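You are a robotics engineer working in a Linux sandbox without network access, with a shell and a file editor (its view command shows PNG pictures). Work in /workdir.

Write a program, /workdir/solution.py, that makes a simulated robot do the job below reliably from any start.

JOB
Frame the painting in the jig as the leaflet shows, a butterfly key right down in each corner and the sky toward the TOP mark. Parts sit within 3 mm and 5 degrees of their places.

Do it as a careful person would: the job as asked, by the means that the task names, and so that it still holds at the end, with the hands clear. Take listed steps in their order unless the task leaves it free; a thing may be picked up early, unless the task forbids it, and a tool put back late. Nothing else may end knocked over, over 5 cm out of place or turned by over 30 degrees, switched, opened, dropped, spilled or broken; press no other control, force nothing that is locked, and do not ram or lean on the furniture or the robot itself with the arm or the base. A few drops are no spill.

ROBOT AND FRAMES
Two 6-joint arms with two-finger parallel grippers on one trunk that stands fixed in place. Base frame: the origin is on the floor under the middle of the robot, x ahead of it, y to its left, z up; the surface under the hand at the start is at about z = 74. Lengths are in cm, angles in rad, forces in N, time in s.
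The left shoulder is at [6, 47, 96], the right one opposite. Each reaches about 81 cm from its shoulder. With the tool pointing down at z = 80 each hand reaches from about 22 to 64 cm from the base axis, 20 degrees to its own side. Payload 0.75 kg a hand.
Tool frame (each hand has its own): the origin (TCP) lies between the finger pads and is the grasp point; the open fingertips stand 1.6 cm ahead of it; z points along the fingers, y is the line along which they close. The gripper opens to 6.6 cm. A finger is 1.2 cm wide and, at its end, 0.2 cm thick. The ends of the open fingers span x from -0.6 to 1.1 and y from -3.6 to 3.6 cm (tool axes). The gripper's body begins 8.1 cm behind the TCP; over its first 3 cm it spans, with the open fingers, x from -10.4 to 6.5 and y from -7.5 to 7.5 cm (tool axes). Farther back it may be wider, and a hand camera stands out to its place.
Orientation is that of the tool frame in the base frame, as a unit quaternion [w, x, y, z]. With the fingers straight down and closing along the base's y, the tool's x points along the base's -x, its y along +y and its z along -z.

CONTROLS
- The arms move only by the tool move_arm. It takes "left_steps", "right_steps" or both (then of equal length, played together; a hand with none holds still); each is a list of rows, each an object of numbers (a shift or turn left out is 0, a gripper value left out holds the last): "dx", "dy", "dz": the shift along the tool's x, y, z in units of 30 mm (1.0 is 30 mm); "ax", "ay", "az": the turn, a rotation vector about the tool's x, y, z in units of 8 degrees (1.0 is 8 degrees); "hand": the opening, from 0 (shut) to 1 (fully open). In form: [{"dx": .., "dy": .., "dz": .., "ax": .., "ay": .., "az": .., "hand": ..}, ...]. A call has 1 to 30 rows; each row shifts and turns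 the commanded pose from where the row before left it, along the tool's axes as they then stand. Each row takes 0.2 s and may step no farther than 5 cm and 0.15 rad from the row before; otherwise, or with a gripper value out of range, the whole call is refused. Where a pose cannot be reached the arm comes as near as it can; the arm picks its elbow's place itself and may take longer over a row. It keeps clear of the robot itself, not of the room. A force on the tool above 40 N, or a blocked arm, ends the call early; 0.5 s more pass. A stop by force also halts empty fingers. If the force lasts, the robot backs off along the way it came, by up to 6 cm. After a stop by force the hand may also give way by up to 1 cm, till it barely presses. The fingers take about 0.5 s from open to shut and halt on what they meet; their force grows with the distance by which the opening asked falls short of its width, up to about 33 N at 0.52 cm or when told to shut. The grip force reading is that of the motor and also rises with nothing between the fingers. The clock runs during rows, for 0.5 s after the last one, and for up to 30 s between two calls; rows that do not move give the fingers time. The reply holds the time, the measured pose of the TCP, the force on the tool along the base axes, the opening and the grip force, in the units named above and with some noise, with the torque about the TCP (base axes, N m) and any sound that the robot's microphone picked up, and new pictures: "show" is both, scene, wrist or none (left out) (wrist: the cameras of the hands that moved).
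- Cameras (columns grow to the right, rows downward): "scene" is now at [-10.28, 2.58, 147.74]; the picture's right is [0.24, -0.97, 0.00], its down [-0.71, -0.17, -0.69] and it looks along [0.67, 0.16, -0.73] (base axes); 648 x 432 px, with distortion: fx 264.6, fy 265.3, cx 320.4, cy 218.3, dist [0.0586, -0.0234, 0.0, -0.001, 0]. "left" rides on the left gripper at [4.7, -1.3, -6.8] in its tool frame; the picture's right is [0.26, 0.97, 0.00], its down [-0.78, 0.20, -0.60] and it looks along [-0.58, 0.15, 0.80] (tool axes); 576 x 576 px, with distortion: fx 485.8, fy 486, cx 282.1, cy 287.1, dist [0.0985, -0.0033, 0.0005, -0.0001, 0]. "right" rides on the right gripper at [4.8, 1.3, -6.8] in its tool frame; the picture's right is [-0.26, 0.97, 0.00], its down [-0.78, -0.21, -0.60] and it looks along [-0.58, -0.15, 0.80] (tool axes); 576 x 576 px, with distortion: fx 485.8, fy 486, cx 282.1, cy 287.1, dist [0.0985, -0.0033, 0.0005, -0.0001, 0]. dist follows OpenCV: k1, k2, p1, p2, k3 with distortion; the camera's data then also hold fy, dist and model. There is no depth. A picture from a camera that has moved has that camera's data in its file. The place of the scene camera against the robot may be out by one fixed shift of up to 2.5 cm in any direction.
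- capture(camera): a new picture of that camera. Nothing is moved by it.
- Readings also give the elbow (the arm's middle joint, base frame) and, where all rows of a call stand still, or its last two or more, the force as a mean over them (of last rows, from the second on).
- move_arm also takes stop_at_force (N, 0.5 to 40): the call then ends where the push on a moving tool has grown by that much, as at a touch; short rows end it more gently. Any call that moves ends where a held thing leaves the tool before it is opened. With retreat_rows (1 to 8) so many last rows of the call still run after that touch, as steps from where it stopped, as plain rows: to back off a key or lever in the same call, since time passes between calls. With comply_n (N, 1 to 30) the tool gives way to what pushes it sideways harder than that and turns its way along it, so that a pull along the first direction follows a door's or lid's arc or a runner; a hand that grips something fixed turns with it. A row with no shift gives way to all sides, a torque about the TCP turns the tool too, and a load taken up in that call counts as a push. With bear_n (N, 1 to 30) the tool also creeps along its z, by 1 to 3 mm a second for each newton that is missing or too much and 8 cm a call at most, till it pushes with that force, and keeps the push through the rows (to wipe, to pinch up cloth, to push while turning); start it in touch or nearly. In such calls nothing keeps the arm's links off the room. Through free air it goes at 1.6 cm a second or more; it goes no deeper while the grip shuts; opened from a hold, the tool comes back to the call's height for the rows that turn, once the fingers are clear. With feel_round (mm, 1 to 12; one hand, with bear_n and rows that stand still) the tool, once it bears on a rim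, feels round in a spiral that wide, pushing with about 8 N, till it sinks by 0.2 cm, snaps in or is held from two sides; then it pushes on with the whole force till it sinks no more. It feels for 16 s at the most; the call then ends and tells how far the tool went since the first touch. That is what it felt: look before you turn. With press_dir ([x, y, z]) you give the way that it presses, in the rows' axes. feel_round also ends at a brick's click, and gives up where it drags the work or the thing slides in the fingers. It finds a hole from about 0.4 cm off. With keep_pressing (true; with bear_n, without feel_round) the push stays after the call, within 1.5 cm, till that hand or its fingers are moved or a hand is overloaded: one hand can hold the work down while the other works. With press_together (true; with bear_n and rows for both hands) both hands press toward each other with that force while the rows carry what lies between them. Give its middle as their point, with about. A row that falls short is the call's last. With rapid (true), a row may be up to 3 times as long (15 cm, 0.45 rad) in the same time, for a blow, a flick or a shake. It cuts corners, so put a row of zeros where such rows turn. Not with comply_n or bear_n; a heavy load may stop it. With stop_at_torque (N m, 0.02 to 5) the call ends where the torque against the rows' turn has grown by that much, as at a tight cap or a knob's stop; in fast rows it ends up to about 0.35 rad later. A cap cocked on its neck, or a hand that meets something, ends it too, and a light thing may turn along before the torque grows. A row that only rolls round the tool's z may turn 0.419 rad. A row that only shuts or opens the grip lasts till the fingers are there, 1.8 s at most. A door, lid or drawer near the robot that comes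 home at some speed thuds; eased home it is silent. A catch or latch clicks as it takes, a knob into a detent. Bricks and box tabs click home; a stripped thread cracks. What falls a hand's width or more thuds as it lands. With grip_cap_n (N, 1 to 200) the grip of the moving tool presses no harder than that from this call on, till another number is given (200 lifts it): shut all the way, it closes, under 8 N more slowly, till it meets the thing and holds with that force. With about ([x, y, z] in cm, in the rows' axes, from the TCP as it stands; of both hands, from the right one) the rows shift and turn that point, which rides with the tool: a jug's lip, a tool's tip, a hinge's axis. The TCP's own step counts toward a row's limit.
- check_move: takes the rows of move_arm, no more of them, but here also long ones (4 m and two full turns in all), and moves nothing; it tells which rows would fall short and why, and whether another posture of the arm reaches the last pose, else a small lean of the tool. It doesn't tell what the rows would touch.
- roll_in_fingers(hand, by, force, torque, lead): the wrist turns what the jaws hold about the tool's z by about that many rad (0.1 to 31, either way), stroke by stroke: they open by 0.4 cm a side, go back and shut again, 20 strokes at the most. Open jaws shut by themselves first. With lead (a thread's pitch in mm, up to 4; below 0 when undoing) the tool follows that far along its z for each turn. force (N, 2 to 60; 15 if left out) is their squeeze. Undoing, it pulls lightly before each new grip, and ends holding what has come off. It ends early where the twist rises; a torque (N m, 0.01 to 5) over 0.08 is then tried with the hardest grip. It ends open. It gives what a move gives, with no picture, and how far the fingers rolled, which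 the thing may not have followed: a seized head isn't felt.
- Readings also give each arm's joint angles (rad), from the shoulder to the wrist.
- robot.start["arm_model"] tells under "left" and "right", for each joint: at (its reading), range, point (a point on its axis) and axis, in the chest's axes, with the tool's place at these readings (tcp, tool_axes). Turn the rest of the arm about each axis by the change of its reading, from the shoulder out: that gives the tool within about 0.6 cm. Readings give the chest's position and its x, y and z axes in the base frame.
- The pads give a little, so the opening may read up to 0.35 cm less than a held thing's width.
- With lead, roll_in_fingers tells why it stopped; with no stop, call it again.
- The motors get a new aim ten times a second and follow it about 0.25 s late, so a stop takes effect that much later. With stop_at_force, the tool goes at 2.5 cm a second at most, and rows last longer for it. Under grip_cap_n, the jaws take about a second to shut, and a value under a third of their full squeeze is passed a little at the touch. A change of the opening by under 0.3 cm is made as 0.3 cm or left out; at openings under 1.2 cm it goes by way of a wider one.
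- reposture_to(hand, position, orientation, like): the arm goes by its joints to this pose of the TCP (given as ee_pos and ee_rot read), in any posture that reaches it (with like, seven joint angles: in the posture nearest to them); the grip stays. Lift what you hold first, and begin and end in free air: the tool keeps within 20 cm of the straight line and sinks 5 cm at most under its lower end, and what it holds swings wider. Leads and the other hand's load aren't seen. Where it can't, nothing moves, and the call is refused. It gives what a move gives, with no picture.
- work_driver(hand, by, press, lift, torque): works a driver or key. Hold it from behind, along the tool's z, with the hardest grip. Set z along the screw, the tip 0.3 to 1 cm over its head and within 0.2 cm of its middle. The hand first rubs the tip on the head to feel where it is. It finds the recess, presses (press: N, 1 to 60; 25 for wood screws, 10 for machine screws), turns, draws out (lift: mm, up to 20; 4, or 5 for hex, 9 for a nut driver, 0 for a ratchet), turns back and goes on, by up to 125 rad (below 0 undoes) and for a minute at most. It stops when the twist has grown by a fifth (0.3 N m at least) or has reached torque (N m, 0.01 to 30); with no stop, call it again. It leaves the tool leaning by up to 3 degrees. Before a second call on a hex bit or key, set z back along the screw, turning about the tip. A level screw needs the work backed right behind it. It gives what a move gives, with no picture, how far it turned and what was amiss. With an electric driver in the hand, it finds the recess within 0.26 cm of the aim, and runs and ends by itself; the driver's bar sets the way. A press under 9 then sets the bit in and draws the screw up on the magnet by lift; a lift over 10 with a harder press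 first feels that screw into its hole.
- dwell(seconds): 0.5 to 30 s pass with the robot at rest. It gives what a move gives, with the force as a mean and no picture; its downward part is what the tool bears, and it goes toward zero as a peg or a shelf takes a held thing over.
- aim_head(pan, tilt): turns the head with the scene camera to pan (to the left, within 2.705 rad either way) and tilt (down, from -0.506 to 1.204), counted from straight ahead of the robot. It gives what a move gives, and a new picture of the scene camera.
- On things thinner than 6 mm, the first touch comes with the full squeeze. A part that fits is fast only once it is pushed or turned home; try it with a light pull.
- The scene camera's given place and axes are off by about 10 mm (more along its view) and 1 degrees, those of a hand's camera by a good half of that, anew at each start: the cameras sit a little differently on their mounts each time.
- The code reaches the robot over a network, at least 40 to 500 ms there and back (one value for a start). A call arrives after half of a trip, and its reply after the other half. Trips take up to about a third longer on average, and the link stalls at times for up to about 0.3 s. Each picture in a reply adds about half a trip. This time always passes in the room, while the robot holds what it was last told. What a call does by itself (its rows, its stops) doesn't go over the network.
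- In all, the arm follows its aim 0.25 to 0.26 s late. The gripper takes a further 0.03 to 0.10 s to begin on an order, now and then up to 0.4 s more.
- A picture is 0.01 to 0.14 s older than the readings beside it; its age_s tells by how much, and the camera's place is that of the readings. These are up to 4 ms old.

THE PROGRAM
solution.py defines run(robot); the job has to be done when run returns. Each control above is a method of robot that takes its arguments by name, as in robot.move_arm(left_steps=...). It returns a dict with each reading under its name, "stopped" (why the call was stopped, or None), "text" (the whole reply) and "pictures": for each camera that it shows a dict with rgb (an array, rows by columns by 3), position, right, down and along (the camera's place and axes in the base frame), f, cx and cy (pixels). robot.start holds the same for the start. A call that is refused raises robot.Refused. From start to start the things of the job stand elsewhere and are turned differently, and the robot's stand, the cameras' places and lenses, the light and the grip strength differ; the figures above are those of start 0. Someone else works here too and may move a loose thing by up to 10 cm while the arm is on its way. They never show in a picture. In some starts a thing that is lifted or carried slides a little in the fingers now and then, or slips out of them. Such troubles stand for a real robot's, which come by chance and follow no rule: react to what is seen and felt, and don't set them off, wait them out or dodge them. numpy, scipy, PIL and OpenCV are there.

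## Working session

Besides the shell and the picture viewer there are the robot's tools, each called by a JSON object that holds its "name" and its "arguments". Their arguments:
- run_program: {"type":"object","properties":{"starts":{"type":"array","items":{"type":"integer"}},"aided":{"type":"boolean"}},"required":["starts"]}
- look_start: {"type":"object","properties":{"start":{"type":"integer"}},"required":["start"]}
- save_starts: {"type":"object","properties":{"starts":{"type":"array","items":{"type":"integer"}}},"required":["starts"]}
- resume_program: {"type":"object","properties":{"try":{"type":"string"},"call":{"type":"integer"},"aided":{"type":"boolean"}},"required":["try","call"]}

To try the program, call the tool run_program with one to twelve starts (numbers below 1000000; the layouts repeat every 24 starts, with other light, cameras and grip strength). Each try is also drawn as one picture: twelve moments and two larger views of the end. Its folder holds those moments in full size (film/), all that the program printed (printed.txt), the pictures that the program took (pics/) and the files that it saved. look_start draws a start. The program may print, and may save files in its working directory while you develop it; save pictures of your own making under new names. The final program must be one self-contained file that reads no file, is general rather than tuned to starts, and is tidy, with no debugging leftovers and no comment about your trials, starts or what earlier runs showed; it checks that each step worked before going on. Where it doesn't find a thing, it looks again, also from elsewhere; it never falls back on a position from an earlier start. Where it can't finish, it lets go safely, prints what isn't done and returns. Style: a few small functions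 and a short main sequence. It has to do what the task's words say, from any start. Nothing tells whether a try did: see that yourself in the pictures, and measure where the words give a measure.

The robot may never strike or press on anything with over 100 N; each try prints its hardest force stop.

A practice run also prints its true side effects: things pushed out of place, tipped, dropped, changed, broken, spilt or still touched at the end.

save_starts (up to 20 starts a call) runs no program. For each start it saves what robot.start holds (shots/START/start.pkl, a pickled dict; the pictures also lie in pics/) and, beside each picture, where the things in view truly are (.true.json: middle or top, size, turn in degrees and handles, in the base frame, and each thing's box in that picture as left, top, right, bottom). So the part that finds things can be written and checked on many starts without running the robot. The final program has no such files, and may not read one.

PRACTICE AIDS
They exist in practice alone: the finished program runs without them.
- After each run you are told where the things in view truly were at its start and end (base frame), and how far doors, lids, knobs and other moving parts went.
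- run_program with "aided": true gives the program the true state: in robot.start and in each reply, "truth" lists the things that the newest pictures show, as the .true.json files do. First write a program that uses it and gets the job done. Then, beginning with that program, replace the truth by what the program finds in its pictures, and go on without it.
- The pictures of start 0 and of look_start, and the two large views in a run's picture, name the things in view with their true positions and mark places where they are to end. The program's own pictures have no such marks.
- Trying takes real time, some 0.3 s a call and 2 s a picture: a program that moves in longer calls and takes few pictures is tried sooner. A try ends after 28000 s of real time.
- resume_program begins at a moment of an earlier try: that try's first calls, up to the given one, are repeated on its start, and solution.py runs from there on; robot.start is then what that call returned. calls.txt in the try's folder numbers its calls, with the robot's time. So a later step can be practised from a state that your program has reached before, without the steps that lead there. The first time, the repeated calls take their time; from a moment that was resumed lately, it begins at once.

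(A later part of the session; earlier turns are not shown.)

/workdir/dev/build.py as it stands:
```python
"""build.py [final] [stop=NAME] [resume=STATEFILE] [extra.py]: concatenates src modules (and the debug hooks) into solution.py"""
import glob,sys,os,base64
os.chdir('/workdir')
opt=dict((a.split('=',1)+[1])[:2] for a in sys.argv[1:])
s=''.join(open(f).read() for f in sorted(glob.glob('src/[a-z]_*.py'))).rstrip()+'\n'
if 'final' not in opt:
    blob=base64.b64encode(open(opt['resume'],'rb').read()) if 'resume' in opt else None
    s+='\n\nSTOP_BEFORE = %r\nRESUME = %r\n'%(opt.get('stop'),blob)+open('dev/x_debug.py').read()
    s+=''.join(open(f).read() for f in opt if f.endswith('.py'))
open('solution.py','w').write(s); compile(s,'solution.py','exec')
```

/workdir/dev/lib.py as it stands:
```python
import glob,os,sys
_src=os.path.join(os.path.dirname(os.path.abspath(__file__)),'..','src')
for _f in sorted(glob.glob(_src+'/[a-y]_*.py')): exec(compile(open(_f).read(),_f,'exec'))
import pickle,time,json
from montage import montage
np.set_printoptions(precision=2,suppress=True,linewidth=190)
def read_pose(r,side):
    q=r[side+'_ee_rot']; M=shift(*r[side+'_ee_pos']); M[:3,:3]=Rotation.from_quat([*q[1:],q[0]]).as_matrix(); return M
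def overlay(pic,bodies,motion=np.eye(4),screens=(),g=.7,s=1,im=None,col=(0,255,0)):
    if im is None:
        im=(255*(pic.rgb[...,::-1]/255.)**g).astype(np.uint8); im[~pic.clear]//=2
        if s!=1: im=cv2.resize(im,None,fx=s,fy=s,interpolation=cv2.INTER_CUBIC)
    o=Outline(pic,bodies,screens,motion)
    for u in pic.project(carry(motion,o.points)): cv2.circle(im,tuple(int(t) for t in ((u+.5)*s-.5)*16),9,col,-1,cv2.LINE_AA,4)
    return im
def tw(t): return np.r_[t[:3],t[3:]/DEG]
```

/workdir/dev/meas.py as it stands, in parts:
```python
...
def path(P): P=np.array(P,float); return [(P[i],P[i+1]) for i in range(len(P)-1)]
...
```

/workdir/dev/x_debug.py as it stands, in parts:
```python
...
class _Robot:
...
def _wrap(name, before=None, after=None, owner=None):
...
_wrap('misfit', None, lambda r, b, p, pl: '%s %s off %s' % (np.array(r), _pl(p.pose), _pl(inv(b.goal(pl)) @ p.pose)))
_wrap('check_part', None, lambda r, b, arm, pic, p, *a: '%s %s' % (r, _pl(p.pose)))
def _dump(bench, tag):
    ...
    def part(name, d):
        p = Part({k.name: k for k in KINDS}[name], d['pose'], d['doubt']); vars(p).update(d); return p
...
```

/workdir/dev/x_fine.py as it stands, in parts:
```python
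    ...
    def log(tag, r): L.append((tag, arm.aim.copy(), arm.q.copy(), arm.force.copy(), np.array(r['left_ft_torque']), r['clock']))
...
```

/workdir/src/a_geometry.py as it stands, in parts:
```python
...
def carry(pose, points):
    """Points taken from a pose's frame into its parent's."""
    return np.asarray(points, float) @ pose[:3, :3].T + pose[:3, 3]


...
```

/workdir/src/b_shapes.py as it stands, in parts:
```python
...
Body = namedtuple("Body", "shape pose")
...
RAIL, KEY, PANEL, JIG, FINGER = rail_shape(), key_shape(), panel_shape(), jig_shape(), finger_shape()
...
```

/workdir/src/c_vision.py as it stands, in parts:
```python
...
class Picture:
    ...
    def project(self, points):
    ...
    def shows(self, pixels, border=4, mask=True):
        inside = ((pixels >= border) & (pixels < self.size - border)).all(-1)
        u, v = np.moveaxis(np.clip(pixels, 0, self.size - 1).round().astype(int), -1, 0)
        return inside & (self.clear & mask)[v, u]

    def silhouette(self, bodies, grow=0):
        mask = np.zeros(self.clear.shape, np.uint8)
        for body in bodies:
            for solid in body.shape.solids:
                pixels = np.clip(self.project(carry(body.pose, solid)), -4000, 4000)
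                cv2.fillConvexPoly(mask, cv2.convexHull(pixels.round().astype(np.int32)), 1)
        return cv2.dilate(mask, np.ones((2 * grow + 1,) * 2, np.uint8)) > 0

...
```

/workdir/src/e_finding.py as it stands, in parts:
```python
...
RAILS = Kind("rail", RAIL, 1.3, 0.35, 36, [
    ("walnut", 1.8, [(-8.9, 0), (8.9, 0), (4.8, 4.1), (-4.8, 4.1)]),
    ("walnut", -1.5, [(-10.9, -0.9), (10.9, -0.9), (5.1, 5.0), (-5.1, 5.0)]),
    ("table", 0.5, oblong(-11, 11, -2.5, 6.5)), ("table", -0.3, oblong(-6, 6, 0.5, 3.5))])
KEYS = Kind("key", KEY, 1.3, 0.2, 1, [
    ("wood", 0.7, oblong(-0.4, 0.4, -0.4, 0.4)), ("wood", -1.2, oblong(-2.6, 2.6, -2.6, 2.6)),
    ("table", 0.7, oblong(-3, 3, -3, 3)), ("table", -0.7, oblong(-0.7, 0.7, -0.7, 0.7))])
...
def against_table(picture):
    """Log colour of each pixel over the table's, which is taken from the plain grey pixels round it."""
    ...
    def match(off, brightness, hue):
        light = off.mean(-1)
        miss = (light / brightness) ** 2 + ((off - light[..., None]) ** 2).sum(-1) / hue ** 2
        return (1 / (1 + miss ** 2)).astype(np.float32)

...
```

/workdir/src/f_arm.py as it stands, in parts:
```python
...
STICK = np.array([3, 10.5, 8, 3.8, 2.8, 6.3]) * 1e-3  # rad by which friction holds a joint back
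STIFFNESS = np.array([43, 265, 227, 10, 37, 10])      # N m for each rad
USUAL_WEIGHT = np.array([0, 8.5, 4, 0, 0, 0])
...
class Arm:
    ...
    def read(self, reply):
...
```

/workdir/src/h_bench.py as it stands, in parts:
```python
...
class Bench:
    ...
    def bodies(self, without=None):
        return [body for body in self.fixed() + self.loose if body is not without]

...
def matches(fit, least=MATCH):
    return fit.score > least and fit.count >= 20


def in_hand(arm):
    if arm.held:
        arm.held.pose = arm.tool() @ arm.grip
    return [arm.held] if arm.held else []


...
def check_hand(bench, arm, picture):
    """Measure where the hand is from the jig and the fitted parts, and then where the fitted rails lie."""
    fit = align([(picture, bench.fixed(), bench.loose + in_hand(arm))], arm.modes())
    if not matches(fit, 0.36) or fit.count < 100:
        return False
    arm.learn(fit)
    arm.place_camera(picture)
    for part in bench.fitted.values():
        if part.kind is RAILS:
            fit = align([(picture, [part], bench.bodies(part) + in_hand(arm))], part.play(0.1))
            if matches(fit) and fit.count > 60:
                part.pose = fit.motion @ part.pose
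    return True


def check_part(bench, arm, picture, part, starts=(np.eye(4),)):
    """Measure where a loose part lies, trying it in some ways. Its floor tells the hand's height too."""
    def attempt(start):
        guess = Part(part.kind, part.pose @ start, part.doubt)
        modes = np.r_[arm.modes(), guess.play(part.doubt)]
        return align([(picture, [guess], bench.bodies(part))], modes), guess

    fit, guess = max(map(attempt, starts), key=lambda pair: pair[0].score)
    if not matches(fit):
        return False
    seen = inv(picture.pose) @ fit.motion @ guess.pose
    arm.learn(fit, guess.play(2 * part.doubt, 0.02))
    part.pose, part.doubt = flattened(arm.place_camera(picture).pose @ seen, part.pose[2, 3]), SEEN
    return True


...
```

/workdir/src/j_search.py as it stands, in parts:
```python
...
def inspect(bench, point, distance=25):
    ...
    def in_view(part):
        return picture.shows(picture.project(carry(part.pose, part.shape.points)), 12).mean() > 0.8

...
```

View /workdir/start0/pics/000_scene.png

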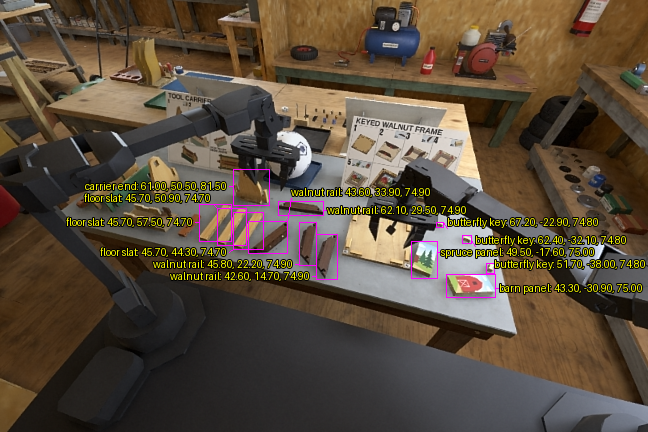

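```bash
cd /workdir; sed -i 's/STIFFNESS = np.array(\[43, 265, 227, 10, 37, 10\])      #/STIFFNESS = np.array([100, 245, 250, 48, 110, 20])    #/' src/f_arm.py; sed -i 's/fit.count < 100/fit.count < 40/' src/h_bench.py; grep -n STIFFNESS src/*.py; sed -n 1,200p runs/008_start12/log.txt | cut -c1-170 | awk 'NR>20 && NR<130'
```

```text
src/f_arm.py:6:STIFFNESS = np.array([100, 245, 250, 48, 110, 20])    # N m for each rad
src/f_arm.py:160:        rest, push = self.aim, -0.01 * force * jacobian(self.sign, q, point)[2] / STIFFNESS
  [13] =spot key 0.89@59,-2,0
  [13] =spot key 0.81@52,-26,0
  [13] =spot key 0.77@49,-19,0
  [13] =spot key 0.50@47,53,0
  [13] =spot key 0.47@62,35,0
[13] =survey (41.18 7.53 75.20 y-0.3 t0.0)b?[ 33.2 -25.2] s?[ 35.2 -13.2] r?[31.2 21.9] r?[48.3 32.1] r?[31.5 32.1] r?[38.9 44. ] k?[53.8 -7.4] k?[58.8 -2.2] k?[ 52.4 -26
[13] meet_jig left
  [14] =route l q[ 1.03  0.39  1.23 -0.52  1.44 -1.71] miss [-2. -0.  2.  1.  1.  3.]
  [15] =spot jig 0.76@40,7,0
  [15] =align J pic15 s0.79 n814 d[0.21 0.34 0.37] r[-0.8 -0.6 -1.8]
  [15] =align J pic15 s0.67 n781 d[-0.69  1.24  0.37] r[-0.8 -0.5 -1.8]
  [15] =align J pic15 s0.60 n825 d[-1.59  0.34  0.37] r[-0.7 -0.5 -1.8]
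  [15] =align J pic15 s0.62 n808 d[-0.69 -0.56  0.36] r[-0.7 -0.5 -1.8]
  [15] =align J pic15 s0.78 n817 d[0. 0. 0.] r[-0.  0. -0.]
  [15] =align J pic15 s0.78 n819 d[-0.03  0.06  0.05] r[-0.6 -0.4 -0.5]
  [16] =route l q[ 0.93  0.72  0.88 -0.17  1.83 -0.51] miss [-2.  2.  2. -3. -4.  1.]
  [17] =align J pic17 s0.76 n840 d[-0.05 -0.18 -0.07] r[-0.6 -0.2  0.2]
[17] =meet_jig [-0.29  0.23  0.19  0.    1.2   0.7 ] [ 1.3  -0.65  0.02]
[17] meet_jig right
  [18] =route l q[-0.15 -0.52  2.19  0.    1.47 -0.15] miss [-2.  1.  7.  0. -4.  1.]
  [20] =route r q[ 1.01  0.65  0.78 -0.17  1.21 -2.81] miss [-1.  0.  3.  2.  3.  5.]
  [21] =spot jig 0.85@39,9,0
  [21] =align J pic21 s0.71 n831 d[0.47 0.19 0.35] r[ 1.8  0.4 -2.5]
  [21] =align J pic21 s0.54 n839 d[-0.43  1.09  0.34] r[ 1.9  0.4 -2.5]
  [21] =align J pic21 s0.56 n828 d[-1.33  0.19  0.34] r[ 1.9  0.5 -2.5]
  [21] =align J pic21 s0.58 n827 d[-0.43 -0.71  0.33] r[ 1.9  0.4 -2.5]
  [21] =align J pic21 s0.71 n831 d[-0. -0. -0.] r[ 0.  0. -0.]
  [21] =align J pic21 s0.71 n831 d[-0.04  0.03 -0.07] r[ 0.8 -0.3 -1.1]
  [23] =route r q[0.91 0.76 0.85 0.27 1.06 2.63] miss [-3.  2. -7.  2.  2.  0.]
  [24] =align J pic24 s0.72 n918 d[-0.01 -0.21 -0.01] r[-0.1 -0.  -0.4]
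[24] =meet_jig [ 0.63  0.08 -0.18 -0.34  1.06 -2.1 ] [ 1.87 -1.   -0.03]
[24] #### fill top rail t=58 real=62
[24] inspect [30.88 23.75 74.92]
  [25] =route r q[-0.15 -0.52  2.19  0.    1.47 -0.15] miss [-1.  4.  4. -2. -4.  1.]
  [26] =route l q[ 0.88  0.32  1.67 -0.09  1.64 -0.17] miss [ 0. -0. -0.  2.  3.  4.]
  [27] =align J pic27 s0.66 n689 d[-0.21 -0.01 -0.02] r[ 0.1  0.1 -0.1]
  [27] =spot barn panel 0.27@32,24,180 0.17@35,34,0 0.15@27,33,-165 0.09@40,24,-15
  [27] =spot spruce panel 0.07@22,26,150 0.06@36,24,0 0.04@35,20,-90 0.04@34,29,105
  [27] =spot rail 0.85@31,22,10 0.66@32,32,20 0.58@37,31,-30 0.53@24,26,180
    [27] =align R pic27 s0.79 n347 d[ 0.33  0.16 -0.18] r[ 0.1 -0.4 -2.7]
    [27] =align R pic27 s0.40 n287 d[-0.22 -0.74 -0.35] r[-0.6 -0.6 -2.7]
  [27] =check_part True (31.56 22.17 74.00 y7.3 t0.0)
    [27] =align R pic27 s0.78 n310 d[-1.11  0.66 -0.  ] r[ 0.2  0.2 -5.9]
    [27] =align R pic27 s0.38 n312 d[-1.4  -0.24  0.04] r[ 0.1  0.  -6. ]
  [27] =check_part True (31.17 32.47 74.00 y14.1 t0.0)
  [27] =spot key 0.53@44,25,0 0.39@30,18,0 0.32@30,14,0 0.29@30,11,0
    [27] =align K pic27 s0.42 n40 d[ 0.75 -0.02  0.01] r[ 0.  -0.  10.4]
    [27] =align K pic27 s0.41 n40 d[ 0.48 -0.06  0.01] r[  0.    0.  -18.4]
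    [27] =align K pic27 s0.43 n55 d[ 0.12  0.19 -0.  ] r[  0.   -0.  -15.4]
    [27] =align K pic27 s0.46 n45 d[0.63 0.39 0.01] r[ 0.  -0.  10.5]
    [27] =align K pic27 s0.34 n17 d[2.02 1.   0.03] r[ 0.  -0.1  7.1]
    [27] =align K pic27 s0.36 n45 d[ 0.72 -0.28  0.01] r[-0.  -0.  28.1]
  [27] =check_part True (44.21 25.65 74.00 y100.5 t0.0)
[27] =inspect b?[ 33.2 -25.2] s?[ 35.2 -13.2] r?[48.3 32.1] r?[38.9 44. ] k?[53.8 -7.4] k?[58.8 -2.2] k?[ 52.4 -26.4] k?[ 49.4 -18.8] k?[46.8 52.6] k?[61.6 35. ] r[31.6 2
[27] inspect [49.94 31.18 74.92]
  [28] =route l q[ 0.55  0.55  1.29 -0.39  1.62 -0.82] miss [ 2. -2.  5. -2.  0.  5.]
  [29] =align J pic29 s0.71 n349 d[-0.03  0.12 -0.02] r[0.2 0.3 0. ]
  [29] =spot barn panel 0.27@51,32,45 0.22@67,23,135 0.18@46,26,-150 0.11@67,17,-135
  [29] =spot spruce panel 0.11@67,23,135 0.09@67,17,-135 0.09@63,20,-150 0.06@49,28,-120
  [29] =spot rail 0.99@49,32,-120 0.67@44,29,-170 0.55@46,32,-110 0.52@68,20,-30
    [29] =align R pic29 s0.78 n379 d[-0.12 -0.41 -0.26] r[-0.4 -0.5 -4. ]
    [29] =align R pic29 s0.32 n326 d[-0.12 -1.33 -0.02] r[-0.1 -0.2 -3.9]
  [29] =check_part True (48.41 31.86 74.00 y-124.0 t0.0)
  [29] =spot key 0.53@52,37,0 0.45@44,26,0 0.38@61,43,0 0.36@47,29,0
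[29] =inspect b?[ 33.2 -25.2] s?[ 35.2 -13.2] r?[38.9 44. ] k?[53.8 -7.4] k?[58.8 -2.2] k?[ 52.4 -26.4] k?[ 49.4 -18.8] k?[46.8 52.6] k?[61.6 35. ] r[31.6 22.2] r[31.2 32
[29] inspect [38.58 45.8  74.92]
  [30] =route l q[ 0.3   0.14  1.94 -0.35  1.43 -0.65] miss [-0. -5.  8. -1. -2.  1.]
  [31] =align J pic31 s0.00 n0 d[0. 0. 0.] r[0. 0. 0.]
  [31] =spot barn panel 0.30@32,54,165 0.22@41,47,0 0.20@38,59,45 0.17@31,49,-120
  [31] =spot spruce panel 0.15@32,49,-120 0.14@44,61,0 0.13@36,58,105 0.10@37,48,-90
  [31] =spot rail 0.66@39,45,0 0.50@48,35,-130 0.48@30,54,-100 0.46@45,55,-70
    [31] =align R pic31 s0.66 n351 d[-0.97 -0.04 -0.11] r[0.4 0.1 4.8]
    [31] =align R pic31 s0.35 n338 d[-0.3  -0.79 -0.21] r[-0.2 -0.1  4.8]
  [31] =check_part True (37.66 44.72 74.00 y4.8 t0.0)
  [31] =spot key 0.52@52,38,0 0.49@39,59,0 0.47@39,53,0 0.42@44,27,0
    [31] =align K pic31 s0.34 n52 d[0.54 0.99 0.02] r[  0.   -0.  -27.2]
    [31] =align K pic31 s0.40 n53 d[0.73 0.19 0.02] r[  0.   -0.1 -13.5]
    [31] =align K pic31 s0.41 n52 d[0.93 0.16 0.05] r[-0.  -0.1 17.5]
    [31] =align K pic31 s0.41 n48 d[1.04 0.12 0.06] r[ -0.1  -0.1 -11.4]
    [31] =align K pic31 s0.36 n45 d[ 1.75 -0.09  0.08] r[-0.  -0.2 12.3]
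    [31] =align K pic31 s0.52 n36 d[ 1.06 -1.34  0.09] r[-0.1 -0.2 -4.2]
  [31] =check_part True (52.72 36.97 74.00 y145.8 t0.0)
    [31] =align K pic31 s0.29 n76 d[-0.17  0.29  0.01] r[ 0.   0.  -2.3]
    [31] =align K pic31 s0.26 n72 d[-0.28  0.17  0.01] r[  0.    0.1 -16.3]
    [31] =align K pic31 s0.22 n72 d[0.9  0.9  0.05] r[ 0.1 -0.1 -1.3]
    [31] =align K pic31 s0.26 n72 d[0.31 0.85 0.04] r[ 0.1 -0.  -1.7]
    [31] =align K pic31 s0.14 n73 d[1.33 1.03 0.06] r[  0.1  -0.1 -16.2]
    [31] =align K pic31 s0.32 n74 d[-0.1   0.13  0.01] r[ 0.  -0.  14.3]
  [31] =check_part False (39.48 59.10 74.00 y0.0 t0.0)
    [31] =align K pic31 s0.28 n58 d[-0.2  -0.19 -0.  ] r[-0.  0.  9.]
    [31] =align K pic31 s0.28 n56 d[-0.17 -0.19 -0.  ] r[  0.    0.  -21.3]
    [31] =align K pic31 s0.21 n62 d[ 0.82 -0.25  0.01] r[ -0.   -0.1 -11.5]
    [31] =align K pic31 s0.27 n57 d[0.41 0.03 0.01] r[ 0.  -0.  -2.6]
    [31] =align K pic31 s0.24 n60 d[0.31 0.48 0.01] r[  0.  -0. -30.]
    [31] =align K pic31 s0.27 n57 d[-0.22 -0.4  -0.01] r[-0.   0.  26.9]
  [31] =check_part False (39.48 53.10 74.00 y0.0 t0.0)
    [31] =align K pic31 s0.30 n58 d[-0.19 -0.73  0.02] r[-0.1 -0.  10. ]
    [31] =align K pic31 s0.32 n59 d[-0.44 -0.66  0.01] r[-0.1  0.1 -5.1]
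    [31] =align K pic31 s0.41 n54 d[0.7  0.29 0.01] r[ 0.  -0.  -3.3]
    [31] =align K pic31 s0.28 n49 d[-0.74 -0.83  0.  ] r[-0.   0.  15.8]
    [31] =align K pic31 s0.33 n65 d[-0.27 -0.44  0.02] r[ -0.    0.  -33.9]
    [31] =align K pic31 s0.39 n34 d[ 0.24 -1.4   0.08] r[-0.2 -0.1  1.5]
  [31] =check_part False (44.08 26.90 74.00 y0.0 t0.0)
[31] =inspect b?[ 33.2 -25.2] s?[ 35.2 -13.2] k?[53.8 -7.4] k?[58.8 -2.2] k?[ 52.4 -26.4] k?[ 49.4 -18.8] k?[46.8 52.6] k?[61.6 35. ] r[31.6 22.2] r[31.2 32.5] r[48.4 31.
[31] pick left rail (31.56 22.17 74.00 y7.3 t0.0) tilt -10 x -0.1 w 3.0
  [32] =route l q[0.69 0.26 2.08 0.16 0.91 0.7 ] miss [ 1. -3.  1.  2.  1. -1.]
  [33] =align J pic33 s0.61 n246 d[-0.07 -0.03  0.04] r[ 0.1 -0.5  0.1]
    [33] =align R pic33 s0.75 n438 d[ 0.03  0.05 -0.18] r[ 0.9 -0.4 -0. ]
  [33] =check_part True (31.58 22.24 74.00 y7.2 t0.0)
```

```bash
cd /workdir; python3 - <<'E'
import re
p='src/h_bench.py'; s=open(p).read()
s=s.replace('''    fit, guess = max(map(attempt, starts), key=lambda pair: pair[0].score)
    if not matches(fit):
        return False
''','''    fit, guess = max(map(attempt, starts), key=lambda pair: pair[0].score)
    if not matches(fit):
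        return False
    if part.kind is KEYS and not stands_out(picture, Body(KEY, fit.motion @ guess.pose), bench.bodies(part)):
        return False
''')
s=s.replace('''def check_part(''','''def stands_out(picture, body, others):
    """Whether a picture shows the warm colour of wood all over a body, and little of it round about."""
    colours = against_table(picture)
    warm, free = colours[..., 0] - colours[..., 2] > 0.14, picture.clear & ~picture.silhouette(others, 3)
    inside = picture.silhouette([body]) & picture.clear
    around = picture.silhouette([body], 12) & ~picture.silhouette([body], 5) & free
    return warm[inside].sum() > 0.8 * inside.sum() and warm[around].sum() <= 0.25 * around.sum()


def check_part(''')
s=s.replace('''    for part in bench.fitted.values():
        if part.kind is RAILS:
''','''    for part in bench.fitted.values():
        if part.kind is RAILS and in_sight(picture, part) > 0.2:
''')
s=s.replace('''def in_hand(arm):''','''def in_sight(picture, body, border=4):
    """The share of a body that lies within a picture."""
    return picture.shows(picture.project(carry(body.pose, body.shape.points)), border).mean()


def in_hand(arm):''')
open(p,'w').write(s)
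p='src/j_search.py'; s=open(p).read()
s=s.replace("return picture.shows(picture.project(carry(part.pose, part.shape.points)), 12).mean() > 0.8","return in_sight(picture, part, 12) > 0.8")
open(p,'w').write(s)
p='dev/x_debug.py'; s=open(p).read()
s=s.replace("_wrap('check_part'","""def _so(r, picture, body, others):
    colours = against_table(picture); w = colours[..., 0] - colours[..., 2]
    inside = picture.silhouette([body]) & picture.clear; around = picture.silhouette([body], 12) & ~picture.silhouette([body], 5) & picture.clear & ~picture.silhouette(others, 3)
    return '%s in %.2f (%.2f) out %.2f' % (r, (w[inside] > .14).mean(), np.median(w[inside]), (w[around] > .14).mean())
_wrap('stands_out', None, _so)
_wrap('check_part'""")
open(p,'w').write(s)
E
python3 dev/build.py; cat > dev/lg.sh <<'E'
#!/bin/bash
# lg.sh RUN [from-call] [to-call] : compact log
f=$(ls -d /workdir/runs/$1* | head -1)/log.txt
awk -v a=${2:-0} -v b=${3:-99999} '{ if (match($0,/\[[0-9]+\]/)) n=substr($0,RSTART+1,RLENGTH-2)+0; if (n>=a && n<=b) print }' $f | cut -c1-${W:-150}
E
chmod +x dev/lg.sh
```

```text
(no output)
```

{"name": "run_program", "arguments": {"starts": [12]}}

```text
start 12: the program ran to its end; ended at 439 s after 284 calls; force stops 0; side effects: none; picture: runs/014_start12/film.png
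truly, at the start (base frame, cm): walnut rail middle [30.1, 24.8, 74.9], turned 8.0 degrees; butterfly key middle [57.7, -1.5, 74.8], turned 54.0 degrees; walnut rail middle [29.5, 35.1, 74.9], turned 14.0 degrees; butterfly key middle [48.6, -18.4, 74.8], turned -110.0 degrees; walnut rail middle [36.3, 47.3, 74.9], turned 5.0 degrees; butterfly key middle [52.7, -7.0, 74.8], turned 71.0 degrees; walnut rail middle [49.0, 31.3, 74.9], turned -124.0 degrees; butterfly key middle [51.7, -26.0, 74.8], turned 60.0 degrees; barn panel middle [32.5, -25.0, 75.0], turned -44.0 degrees; spruce panel middle [34.6, -12.6, 75.0], turned -102.0 degrees; floor slat middle [30.7, 54.3, 74.7], turned -1.0 degrees; floor slat middle [30.7, 60.9, 74.7], turned 1.0 degrees; carrier end middle [46.0, 60.5, 81.5], turned -180.0 degrees; floor slat middle [30.7, 67.5, 74.7], turned 0.0 degrees
truly, at the end (base frame, cm): walnut rail middle [47.2, 8.0, 76.1], turned 90.0 degrees; butterfly key middle [57.7, -1.5, 74.8], turned 54.0 degrees; walnut rail middle [40.2, 15.0, 76.1], turned 180.0 degrees; butterfly key middle [48.6, -18.4, 74.8], turned -110.0 degrees; walnut rail middle [40.1, 1.1, 76.1], turned 0.0 degrees; butterfly key middle [52.7, -7.0, 74.8], turned 71.0 degrees; walnut rail middle [33.2, 8.2, 76.1], turned -90.0 degrees; butterfly key middle [51.7, -26.0, 74.8], turned 60.0 degrees; barn panel middle [32.5, -25.0, 75.0], turned -44.0 degrees; spruce panel middle [34.6, -12.6, 75.0], turned -102.0 degrees; floor slat middle [30.7, 54.3, 74.7], turned -1.0 degrees; floor slat middle [30.7, 60.9, 74.7], turned 1.0 degrees; carrier end middle [46.0, 60.5, 81.5], turned -180.0 degrees; floor slat middle [30.7, 67.5, 74.7], turned 0.0 degrees; bit holder middle [26.7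, 75.5, 74.8], turned 0.0 degrees; handle key middle [28.1, 84.2, 77.3], turned 0.0 degrees
left rail: the left arm was stopped: stopped in row 8 (left hand): the held thing left the tool; the commanded pose is now the measured one
top right key: no hand gets a view of that spot
top right key: no hand gets a view of that spot
top right key: no hand gets a view of that spot
top right key: no hand gets a view of that spot
top right key: no hand gets a view of that spot
top right key: no hand gets a view of that spot
top right key: no hand gets a view of that spot
top right key: no hand gets a view of that spot
Stopped: the top right key could not be fitted
```

```bash
cd /workdir; grep -n "####\|stands_out" runs/014_start12/log.txt | cut -c1-120; dev/lg.sh 014 140 | grep -v "=spot\|=align R.* n[0-9][0-9] " | head -150
```

```text
52:[22] #### fill top rail t=49 real=47
102:    [29] =stands_out False in 0.98 (0.54) out 0.39
154:[81] #### fill bottom rail t=141 real=138
195:[140] #### fill left rail t=222 real=223
271:[225] #### fill right rail t=338 real=339
317:[275] #### fill top right key t=411 real=423
334:    [278] =stands_out False in 0.38 (0.09) out 0.02
342:    [278] =stands_out False in 0.16 (0.09) out 0.08
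358:    [280] =stands_out False in 0.65 (0.16) out 0.09
366:    [280] =stands_out False in 0.71 (0.17) out 0.06
389:    [282] =stands_out True in 0.99 (0.34) out 0.01
397:    [282] =stands_out False in 0.34 (0.11) out 0.08
418:[284] #### end t=439 real=451
[140] =align JRR pic140 s0.73 n871 d[0.01 0.06 0.03] r[ 0.4  0.1 -0.2]
[140] =align R pic140 s0.76 n417 d[ 0.01  0.19 -0.  ] r[ 0.  -0.  -0.2]
[140] =align R pic140 s0.83 n358 d[ 0.06 -0.14 -0.17] r[ 0.5 -0.2  0.1]
[140] =misfit [ 0.04 -0.15] (32.24 7.67 75.01 y-90.5 t0.4) off (-0.04 -0.00 -0.19 y-0.0 t0.4)
[140] #### fill left rail t=222 real=223
[140] pick left rail (31.38 32.55 74.00 y14.0 t0.0) tilt -10 x -0.1 w 3.0
  [141] =route l q[0.42 0.1  2.32 0.14 0.84 0.55] miss [ -5.   4. -11.  -1.  11.  -6.]
  [142] =align JRR pic142 s0.00 n0 d[0. 0. 0.] r[0. 0. 0.]
    [142] =align R pic142 s0.78 n445 d[ 0.08  0.06 -0.09] r[ 0.6 -0.1 -0.2]
  [142] =check_part True (31.50 32.58 74.00 y13.8 t0.0)
  [147] =slide l miss [-0.09 -0.02  0.02] [-0.1  0.3 -0.1] F[-2.  2.  1.] gap 6.60
  [148] =align JRR pic148 s0.00 n0 d[0. 0. 0.] r[0. 0. 0.]
    [148] =align R pic148 s0.72 n480 d[ 0.12 -0.05 -0.03] r[ 0.5 -0.5 -0.3]
  [148] =check_part True (31.59 32.53 74.00 y13.5 t0.0)
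  [153] =slide l miss [-0.01 -0.04 -0.02] [-0.   0.2 -0.1] F[-2.  1.  1.] gap 4.10
  [155] =slide l miss [0.01 0.01 0.05] [0.1 0.2 0.3] F[-1.  0.  1.] gap 4.10
  [156] =fingers_to 0.00 -> 2.90
  [157] =slide l miss [-0.04 -0.11  0.03] [-0.   0.3  0.3] F[-0. -0. -4.] gap 2.90
[157] put left rail (41.37 16.61 75.20 y179.5 t0.0)
  [158] =align R pic158 s0.78 n399 d[0.01 0.06 0.15] r[-0.2 -0.2 -0.1]
  [158] =align JRR pic158 s0.00 n0 d[0. 0. 0.] r[0. 0. 0.]
    [159] STOP stopped in row 8 (left hand): the held thing left the tool; the commanded pose is now the measured one clock: 251.1|left_ee_pos: [31.54
    [160] TROUBLE the left arm was stopped: stopped in row 8 (left hand): the held thing left the tool; the commanded pose is now the measured one
  [160] TROUBLE the left arm was stopped: stopped in row 8 (left hand): the held thing left the tool; the commanded pose is now the measured one
[160] inspect [32.49 33.16 74.92]
  [161] =route l q[0.5  0.21 1.84 0.08 1.57 0.12] miss [ 3. -3.  1. -1. -2.  5.]
  [162] =align JRR pic162 s0.67 n119 d[ 0.04  0.1  -0.06] r[ 0.2 -0.   0.1]
    [162] =align R pic162 s0.72 n388 d[-1.51  0.21 -0.06] r[-0.1 -0.   3.9]
    [162] =align R pic162 s0.33 n342 d[-1.   -0.49 -0.25] r[-0.2 -0.2  4.1]
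  [162] =check_part True (31.32 32.33 74.00 y3.9 t0.0)
[162] =inspect b?[ 33.2 -25.2] s?[ 35.2 -13.2] k?[54.  -7.4] k?[58.8 -2.2] k?[ 49.6 -18.8] k?[ 52.6 -26.4] k?[47.  52.4] r[37.9 44.8] r[31.3 32.3]
[162] pick left rail (31.32 32.33 74.00 y3.9 t0.0) tilt -10 x -0.1 w 3.0
  [163] =route l q[0.44 0.11 2.3  0.11 0.86 0.42] miss [-4.  1. -2. -3.  4. -4.]
  [164] =align JRR pic164 s0.00 n0 d[0. 0. 0.] r[0. 0. 0.]
    [164] =align R pic164 s0.70 n444 d[ 0.15 -0.01 -0.07] r[ 0.5 -0.3 -0.1]
  [164] =check_part True (31.48 32.32 74.00 y3.9 t0.0)
  [167] =slide l miss [-0.05 -0.02 -0.03] [ 0.1  0.1 -0.2] F[ 1. -0. -2.] gap 6.58
  [168] =align JRR pic168 s0.00 n0 d[0. 0. 0.] r[0. 0. 0.]
    [168] =align R pic168 s0.70 n479 d[ 0.03 -0.04 -0.02] r[ 0.3 -0.5 -0. ]
  [168] =check_part True (31.49 32.28 74.00 y3.8 t0.0)
  [174] =slide l miss [ 0.09 -0.04  0.  ] [ 0.  -0.  -0.1] F[-3.  0. -0.] gap 4.08
  [180] =slide l miss [ 0.11 -0.13 -0.03] [-0.4 -0.2  0.6] F[0. 1. 0.] gap 4.08
  [181] =fingers_to 0.00 -> 2.90
  [182] =slide l miss [-0.11  0.04 -0.04] [0.1 0.2 0.2] F[ 1. -0. -4.] gap 2.90
[182] put left rail (41.37 16.61 75.20 y179.5 t0.0)
  [183] =align R pic183 s0.79 n398 d[-0.01  0.14  0.12] r[ 0.2 -0.2  0.2]
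  [183] =align JRR pic183 s0.00 n0 d[0. 0. 0.] r[0. 0. 0.]
  [184] =route l q[ 0.8   0.46  1.75 -0.17  0.78 -2.26] miss [ 3. -0.  1. -0.  2.  3.]
  [185] =align R pic185 s0.76 n395 d[0.03 0.   0.02] r[ 0.   0.1 -0. ]
  [185] =align JRR pic185 s0.86 n80 d[-0.01  0.02  0.06] r[ 0.1 -0.3  0. ]
  [191] =slide l miss [ 0.02 -0.08  0.08] [-0.1  0.   0.1] F[ 1. -0. -3.] gap 2.90
  [192] =align R pic192 s0.67 n408 d[0.02 0.   0.01] r[ 0.  0. -0.]
  [192] =align JRR pic192 s0.75 n117 d[-0.02 -0.03  0.06] r[-0.1 -0.   0.1]
  [197] =slide l miss [ 0.04  0.01 -0.04] [ 0. -0. -0.] F[ 2. -2. -2.] gap 2.90
  [198] =align R pic198 s0.68 n413 d[-0.06 -0.09 -0.24] r[-2.7  1.3 -0.1]
  [198] =align JRR pic198 s0.77 n112 d[ 0.01 -0.09  0.07] r[-0.1 -0.2 -0.1]
  [203] =slide l miss [-0.01  0.16  0.05] [0.2 0.  0.1] F[ 0. -1. -2.] gap 2.90
  [204] =align R pic204 s0.69 n409 d[-0.   -0.   -0.01] r[-0.   0.1 -0. ]
  [204] =align JRR pic204 s0.84 n128 d[-0.    0.05  0.03] r[ 0.1 -0.1  0. ]
  [209] =slide l miss [ 0.01 -0.02 -0.09] [-0.1  0.  -0. ] F[ 1. -0.  0.] gap 2.90
  [213] =slide l miss [-0.01  0.   -0.02] [-0.1  0.  -0.3] F[-2.  2.  0.] gap 2.90
  [218] =slide l miss [-0.03 -0.    0.04] [0.  0.1 0.2] F[ 2. -2. -2.] gap 2.90
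  [221] =slide l miss [ 0.01  0.02 -0.04] [0.1 0.  0. ] F[0. 1. 5.] gap 2.90
  [221] let_go (41.36 16.58 75.21 y179.5 t0.1)
    [222] =fingers_to 4.00 -> 4.01
    [223] =slide l miss [-0.   -0.01 -0.02] [-0.2 -0.2  0. ] F[ 1.  0. -3.] gap 4.01
[224] =fingers_to 6.60 -> 6.60
[225] =align JRRR pic225 s0.65 n1145 d[-0.19  0.02 -0.17] r[ 0.3 -0.  -0.2]
[225] =align R pic225 s0.83 n301 d[-0.02 -0.05  0.  ] r[0.  0.  0.1]
[225] =align R pic225 s0.79 n482 d[0.08 0.   0.  ] r[ 0.  -0.  -0.2]
[225] =align R pic225 s0.83 n480 d[-0.04 -0.01 -0.03] r[ 0.2 -0.1 -0. ]
[225] =misfit [ 0.07 -0.  ] (41.39 16.58 75.17 y179.3 t0.2) off (-0.03 0.03 -0.03 y-0.2 t0.2)
[225] #### fill right rail t=338 real=339
[225] pick left rail (37.90 44.77 74.00 y4.5 t0.0) tilt 0 x -4.6 w 3.0
  [226] =route l q[ 0.03 -0.05  2.5  -0.    0.66  0.09] miss [ 2. -0.  2. -4. -3.  8.]
  [227] =align JRRR pic227 s0.00 n0 d[0. 0. 0.] r[0. 0. 0.]
    [227] =align R pic227 s0.77 n519 d[ 0.05 -0.03 -0.02] r[ 0.8 -0.1  0.1]
  [227] =check_part True (37.92 44.72 74.00 y4.7 t0.0)
  [228] =slide l miss [-0.04 -0.14 -0.  ] [-0.2 -0.1 -0.3] F[-3.  1.  1.] gap 6.60
  [229] =align JRRR pic229 s0.00 n0 d[0. 0. 0.] r[0. 0. 0.]
    [229] =align R pic229 s0.74 n572 d[ 0.18 -0.06  0.05] r[ 0.7 -0.5  0. ]
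  [229] =check_part True (37.98 44.67 74.00 y4.7 t0.0)
  [232] =slide l miss [-0.05 -0.02 -0.03] [ 0.2 -0.   0.3] F[ 2. -1. -1.] gap 4.10
  [236] =slide l miss [-0.01 -0.01 -0.06] [0.1 0.1 0. ] F[1. 0. 1.] gap 4.10
  [237] =fingers_to 0.00 -> 2.90
  [238] =slide l miss [-0.11 -0.05 -0.12] [ 0.   0.1 -0.1] F[-0.  0. -3.] gap 2.90
[238] put right rail (41.22 -1.49 75.20 y-0.5 t0.0)
  [239] =align R pic239 s0.72 n417 d[ 0.07 -0.06  0.12] r[ 0.1 -0.4 -0.4]
  [239] =align JRRR pic239 s0.00 n0 d[0. 0. 0.] r[0. 0. 0.]
  [240] =route l q[1.01 0.86 0.99 0.   1.26 0.99] miss [-0.  2.  2.  1. -4. -1.]
  [241] =align R pic241 s0.70 n410 d[-0.01 -0.01  0.03] r[-0.1  0.2  0.1]
  [241] =align JRRR pic241 s0.70 n310 d[-0.17 -0.01  0.1 ] r[0.1 0.3 0. ]
  [241] =align R pic241 s0.79 n159 d[-0.01  0.01  0.  ] r[0.  0.  0.2]
  [247] =slide l miss [-0.01 -0.04 -0.12] [ 0.   0.1 -0.1] F[ 2. -4. -3.] gap 2.90
  [248] =align R pic248 s0.59 n417 d[ 0.04  0.05 -0.13] r[ 1.  -0.7 -0.3]
  [248] =align JRRR pic248 s0.60 n370 d[-0.04 -0.04  0.02] r[ 0.  0. -0.]
  [248] =align R pic248 s0.64 n103 d[0.   0.02 0.  ] r[0. 0. 0.]
  [253] =slide l miss [-0.06 -0.   -0.09] [ 0.2  0.1 -0.2] F[-0.  0. -3.] gap 2.90
  [254] =align R pic254 s0.61 n420 d[ 0.    0.   -0.01] r[ 0.1  0.  -0. ]
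  [254] =align JRRR pic254 s0.64 n380 d[-0.03 -0.06  0.06] r[ 0.   0.  -0.1]
  [254] =align R pic254 s0.70 n105 d[0.   0.01 0.  ] r[0. 0. 0.]
  [255] =slide l miss [-0.01 -0.02 -0.01] [ 0.1 -0.1  0.2] F[ 4. -6. -3.] gap 2.90
  [256] =align R pic256 s0.59 n427 d[ 0.  0. -0.] r[-0. -0. -0.]
  [256] =align JRRR pic256 s0.65 n388 d[-0.03  0.02 -0.02] r[ 0.1  0.1 -0. ]
  [256] =align R pic256 s0.66 n108 d[-0.01  0.    0.  ] r[0. 0. 0.]
  [262] =slide l miss [ 0.11 -0.04  0.06] [-0.1 -0.1 -0.1] F[-0.  1.  0.] gap 2.90
  [268] =slide l miss [ 0.17 -0.02  0.06] [ 0.1 -0.3  0.4] F[ 1. -1. -0.] gap 2.90
  [271] =slide l miss [ 0.01  0.06 -0.02] [ 0.  -0.   0.3] F[ 1. -1. -2.] gap 2.90
  [271] let_go (41.21 -1.58 75.19 y-0.8 t0.0)
    [272] =fingers_to 4.00 -> 4.01
    [273] =slide l miss [-0.07  0.07 -0.01] [0.3 0.3 0.1] F[ 4. -4. -1.] gap 4.01
[274] =fingers_to 6.60 -> 6.60
[275] =align JRRRR pic275 s0.58 n1366 d[-0.1  -0.01  0.13] r[0.2 0.2 0.2]
[275] =align R pic275 s0.73 n325 d[ 0.03 -0.02  0.  ] r[ 0.   0.  -0.2]
[275] =align R pic275 s0.50 n511 d[ 0.04  0.03 -0.  ] r[0.  0.  0.2]
[275] =align R pic275 s0.75 n396 d[ 0.05  0.06 -0.2 ] r[ 0.8 -0.4 -0.2]
[275] =misfit [ 0.09 -0.12] (41.29 -1.49 75.00 y-0.7 t0.8) off (0.07 0.01 -0.20 y-0.3 t0.8)
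[275] #### fill top right key t=411 real=423
[275] inspect [54.  -7.4 74.7]
  [276] =route l q[-0.15 -0.52  2.19  0.    1.47 -0.15] miss [ 6.  1.  4.  2.  1. 13.]
  [277] =route r q[ 0.88  0.86  0.97 -0.53  1.16 -1.69] miss [-6. -7. 10.  3.  0.  6.]
  [278] =align JRRRR pic278 s0.63 n822 d[0.25 0.1  0.07] r[-1.4  0.4  0.2]
  [278] =align R pic278 s0.83 n167 d[-0.    0.03  0.  ] r[0.  0.  0.3]
  [278] =align R pic278 s0.77 n180 d[-0.16  0.    0.  ] r[ 0.   0.  -0.3]
    [278] =align K pic278 s0.24 n77 d[ 0.15  0.99 -0.01] r[ 0.   0.  18.1]
    [278] =align K pic278 s0.72 n80 d[0.46 0.48 0.06] r[ 0.  -0.  23.2]
    [278] =align K pic278 s0.71 n80 d[0.46 0.48 0.06] r[ 0.  -0.  -6.8]
    [278] =align K pic278 s0.21 n78 d[-0.02  0.97  0.  ] r[ 0.  -0.  -4.6]
    [278] =align K pic278 s0.33 n86 d[ 0.47 -0.45 -0.01] r[0.  0.  7.7]
    [278] =align K pic278 s0.32 n84 d[ 0.47 -0.44  0.  ] r[  0.    0.  -21.4]
    [278] =stands_out False in 0.38 (0.09) out 0.02
  [278] =check_part False (58.20 -2.60 74.00 y0.0 t0.0)
    [278] =align K pic278 s0.30 n70 d[ 0.74  0.21 -0.01] r[ 0.  -0.  -9.5]
    [278] =align K pic278 s0.25 n69 d[-0.57 -0.02 -0.02] r[0.  0.  5.3]
    [278] =align K pic278 s0.70 n71 d[-0.01 -0.28  0.  ] r[ 0.   0.2 10.7]
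    [278] =align K pic278 s0.70 n66 d[-0.   -0.28 -0.  ] r[ -0.    0.1 -19.3]
    [278] =align K pic278 s0.26 n71 d[-0.46  0.88  0.  ] r[  0.   -0.1 -18.6]
    [278] =align K pic278 s0.34 n71 d[ 0.24 -1.2  -0.02] r[ 0.1  0.1 -2.7]
    [278] =stands_out False in 0.16 (0.09) out 0.08
  [278] =check_part False (53.60 -7.20 74.00 y0.0 t0.0)
[278] =inspect b?[ 33.2 -25.2] s?[ 35.2 -13.2] k?[ 49.6 -18.8] k?[ 52.6 -26.4] k?[47.  52.4]
[278] inspect [ 49.6 -18.8  74.7]
  [279] =route r q[ 0.82  0.73  1.22 -0.5   1.37 -1.08] miss [ -1. -10.   3.   1.  -1.  -1.]
  [280] =align JRRRR pic280 s0.79 n64 d[ 0.15 -0.14 -0.12] r[-0.3 -0.2 -0.1]
    [280] =align K pic280 s0.30 n74 d[ 0.95  0.69 -0.04] r[ 0.1  0.  -6.2]
    [280] =align K pic280 s0.26 n71 d[-0.37  0.53  0.02] r[-0.1 -0.   7.5]
    [280] =align K pic280 s0.79 n72 d[0.18 0.18 0.01] r[0.1 0.1 9.8]
    [280] =align K pic280 s0.79 n70 d[ 0.18  0.18 -0.01] r[  0.1   0.1 -19.9]
    [280] =align K pic280 s0.27 n71 d[ 0.3   1.37 -0.01] r[  0.    0.1 -20.3]
    [280] =align K pic280 s0.36 n71 d[ 0.44 -0.68 -0.02] r[ 0.1 -0.  -3.2]
```

View /workdir/runs/014_start12/film.png

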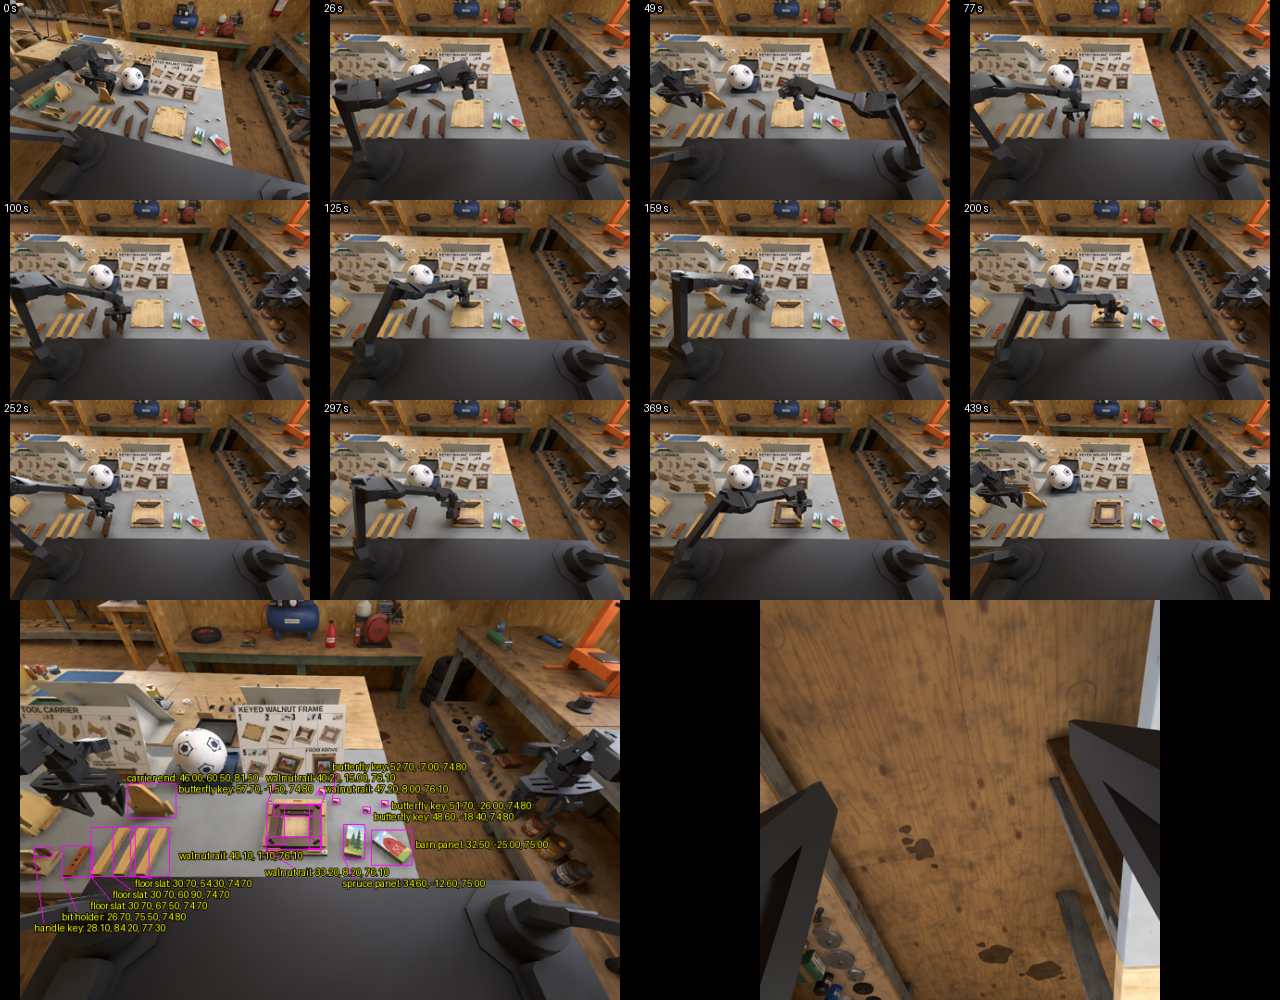

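```bash
cd /workdir; ls runs/014_start12/pics | tail -12; cat dev/montage.py; cat > dev/show.py <<'E'
"""show.py RUN call [call...] : montage of hand pictures, with the last fits drawn (option o=0 none, c=crop size round first body)"""
import sys; sys.path.insert(0,'/workdir/dev')
from lib import *
import zlib
opt=dict(a.split('=') for a in sys.argv[2:] if '=' in a); calls=[int(a) for a in sys.argv[2:] if '=' not in a]
run=sorted(glob.glob('/workdir/runs/'+sys.argv[1]+'*'))[0]
try: F=pickle.loads(zlib.decompress(open(run+'/fits.pkz','rb').read()))
except Exception: F=[]
SH=dict(R=RAIL,K=KEY,P=PANEL,J=JIG,F=FINGER)
allc=sorted({f[0] for f in F})
pics=sorted(glob.glob(run+'/pics/*.png'))
print(len(pics),pics[:3],pics[-1])
E
python3 dev/show.py 014; head -5 runs/014_start12/calls.txt
```

```text
291_left.json
291_left.png
293_left.json
293_left.png
314_left.json
314_left.png
317_right.json
317_right.png
319_right.json
319_right.png
321_right.json
321_right.png
import sys, cv2, numpy as np
def montage(files, cols, out, scale=1.0, labels=None):
    ims=[cv2.imread(f) if isinstance(f,str) else f for f in files]
    ims=[cv2.resize(i,None,fx=scale,fy=scale,interpolation=cv2.INTER_AREA if scale<1 else cv2.INTER_CUBIC) for i in ims]
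    h=max(i.shape[0] for i in ims); w=max(i.shape[1] for i in ims)
    rows=(len(ims)+cols-1)//cols
    M=np.zeros((rows*h,cols*w,3),np.uint8)
    for k,i in enumerate(ims):
        r,c=divmod(k,cols); M[r*h:r*h+i.shape[0],c*w:c*w+i.shape[1]]=i
        if labels: cv2.putText(M,str(labels[k]),(c*w+4,r*h+16),0,0.55,(0,255,255),2)
    cv2.imwrite(out,M)
if __name__=='__main__':
    out,cols,scale=sys.argv[1],int(sys.argv[2]),float(sys.argv[3])
    fs=sys.argv[4:]
    montage(fs,cols,out,scale,[f.replace('runs/','').replace('pics/','')[-28:] for f in fs])
53 ['/workdir/runs/014_start12/pics/000_left.png', '/workdir/runs/014_start12/pics/000_right.png', '/workdir/runs/014_start12/pics/000_scene.png'] /workdir/runs/014_start12/pics/321_right.png
1 0.8 s reposture_to
2 2.4 s move_arm
3 3.2 s move_arm
4 4.9 s move_arm
5 5.7 s move_arm
```

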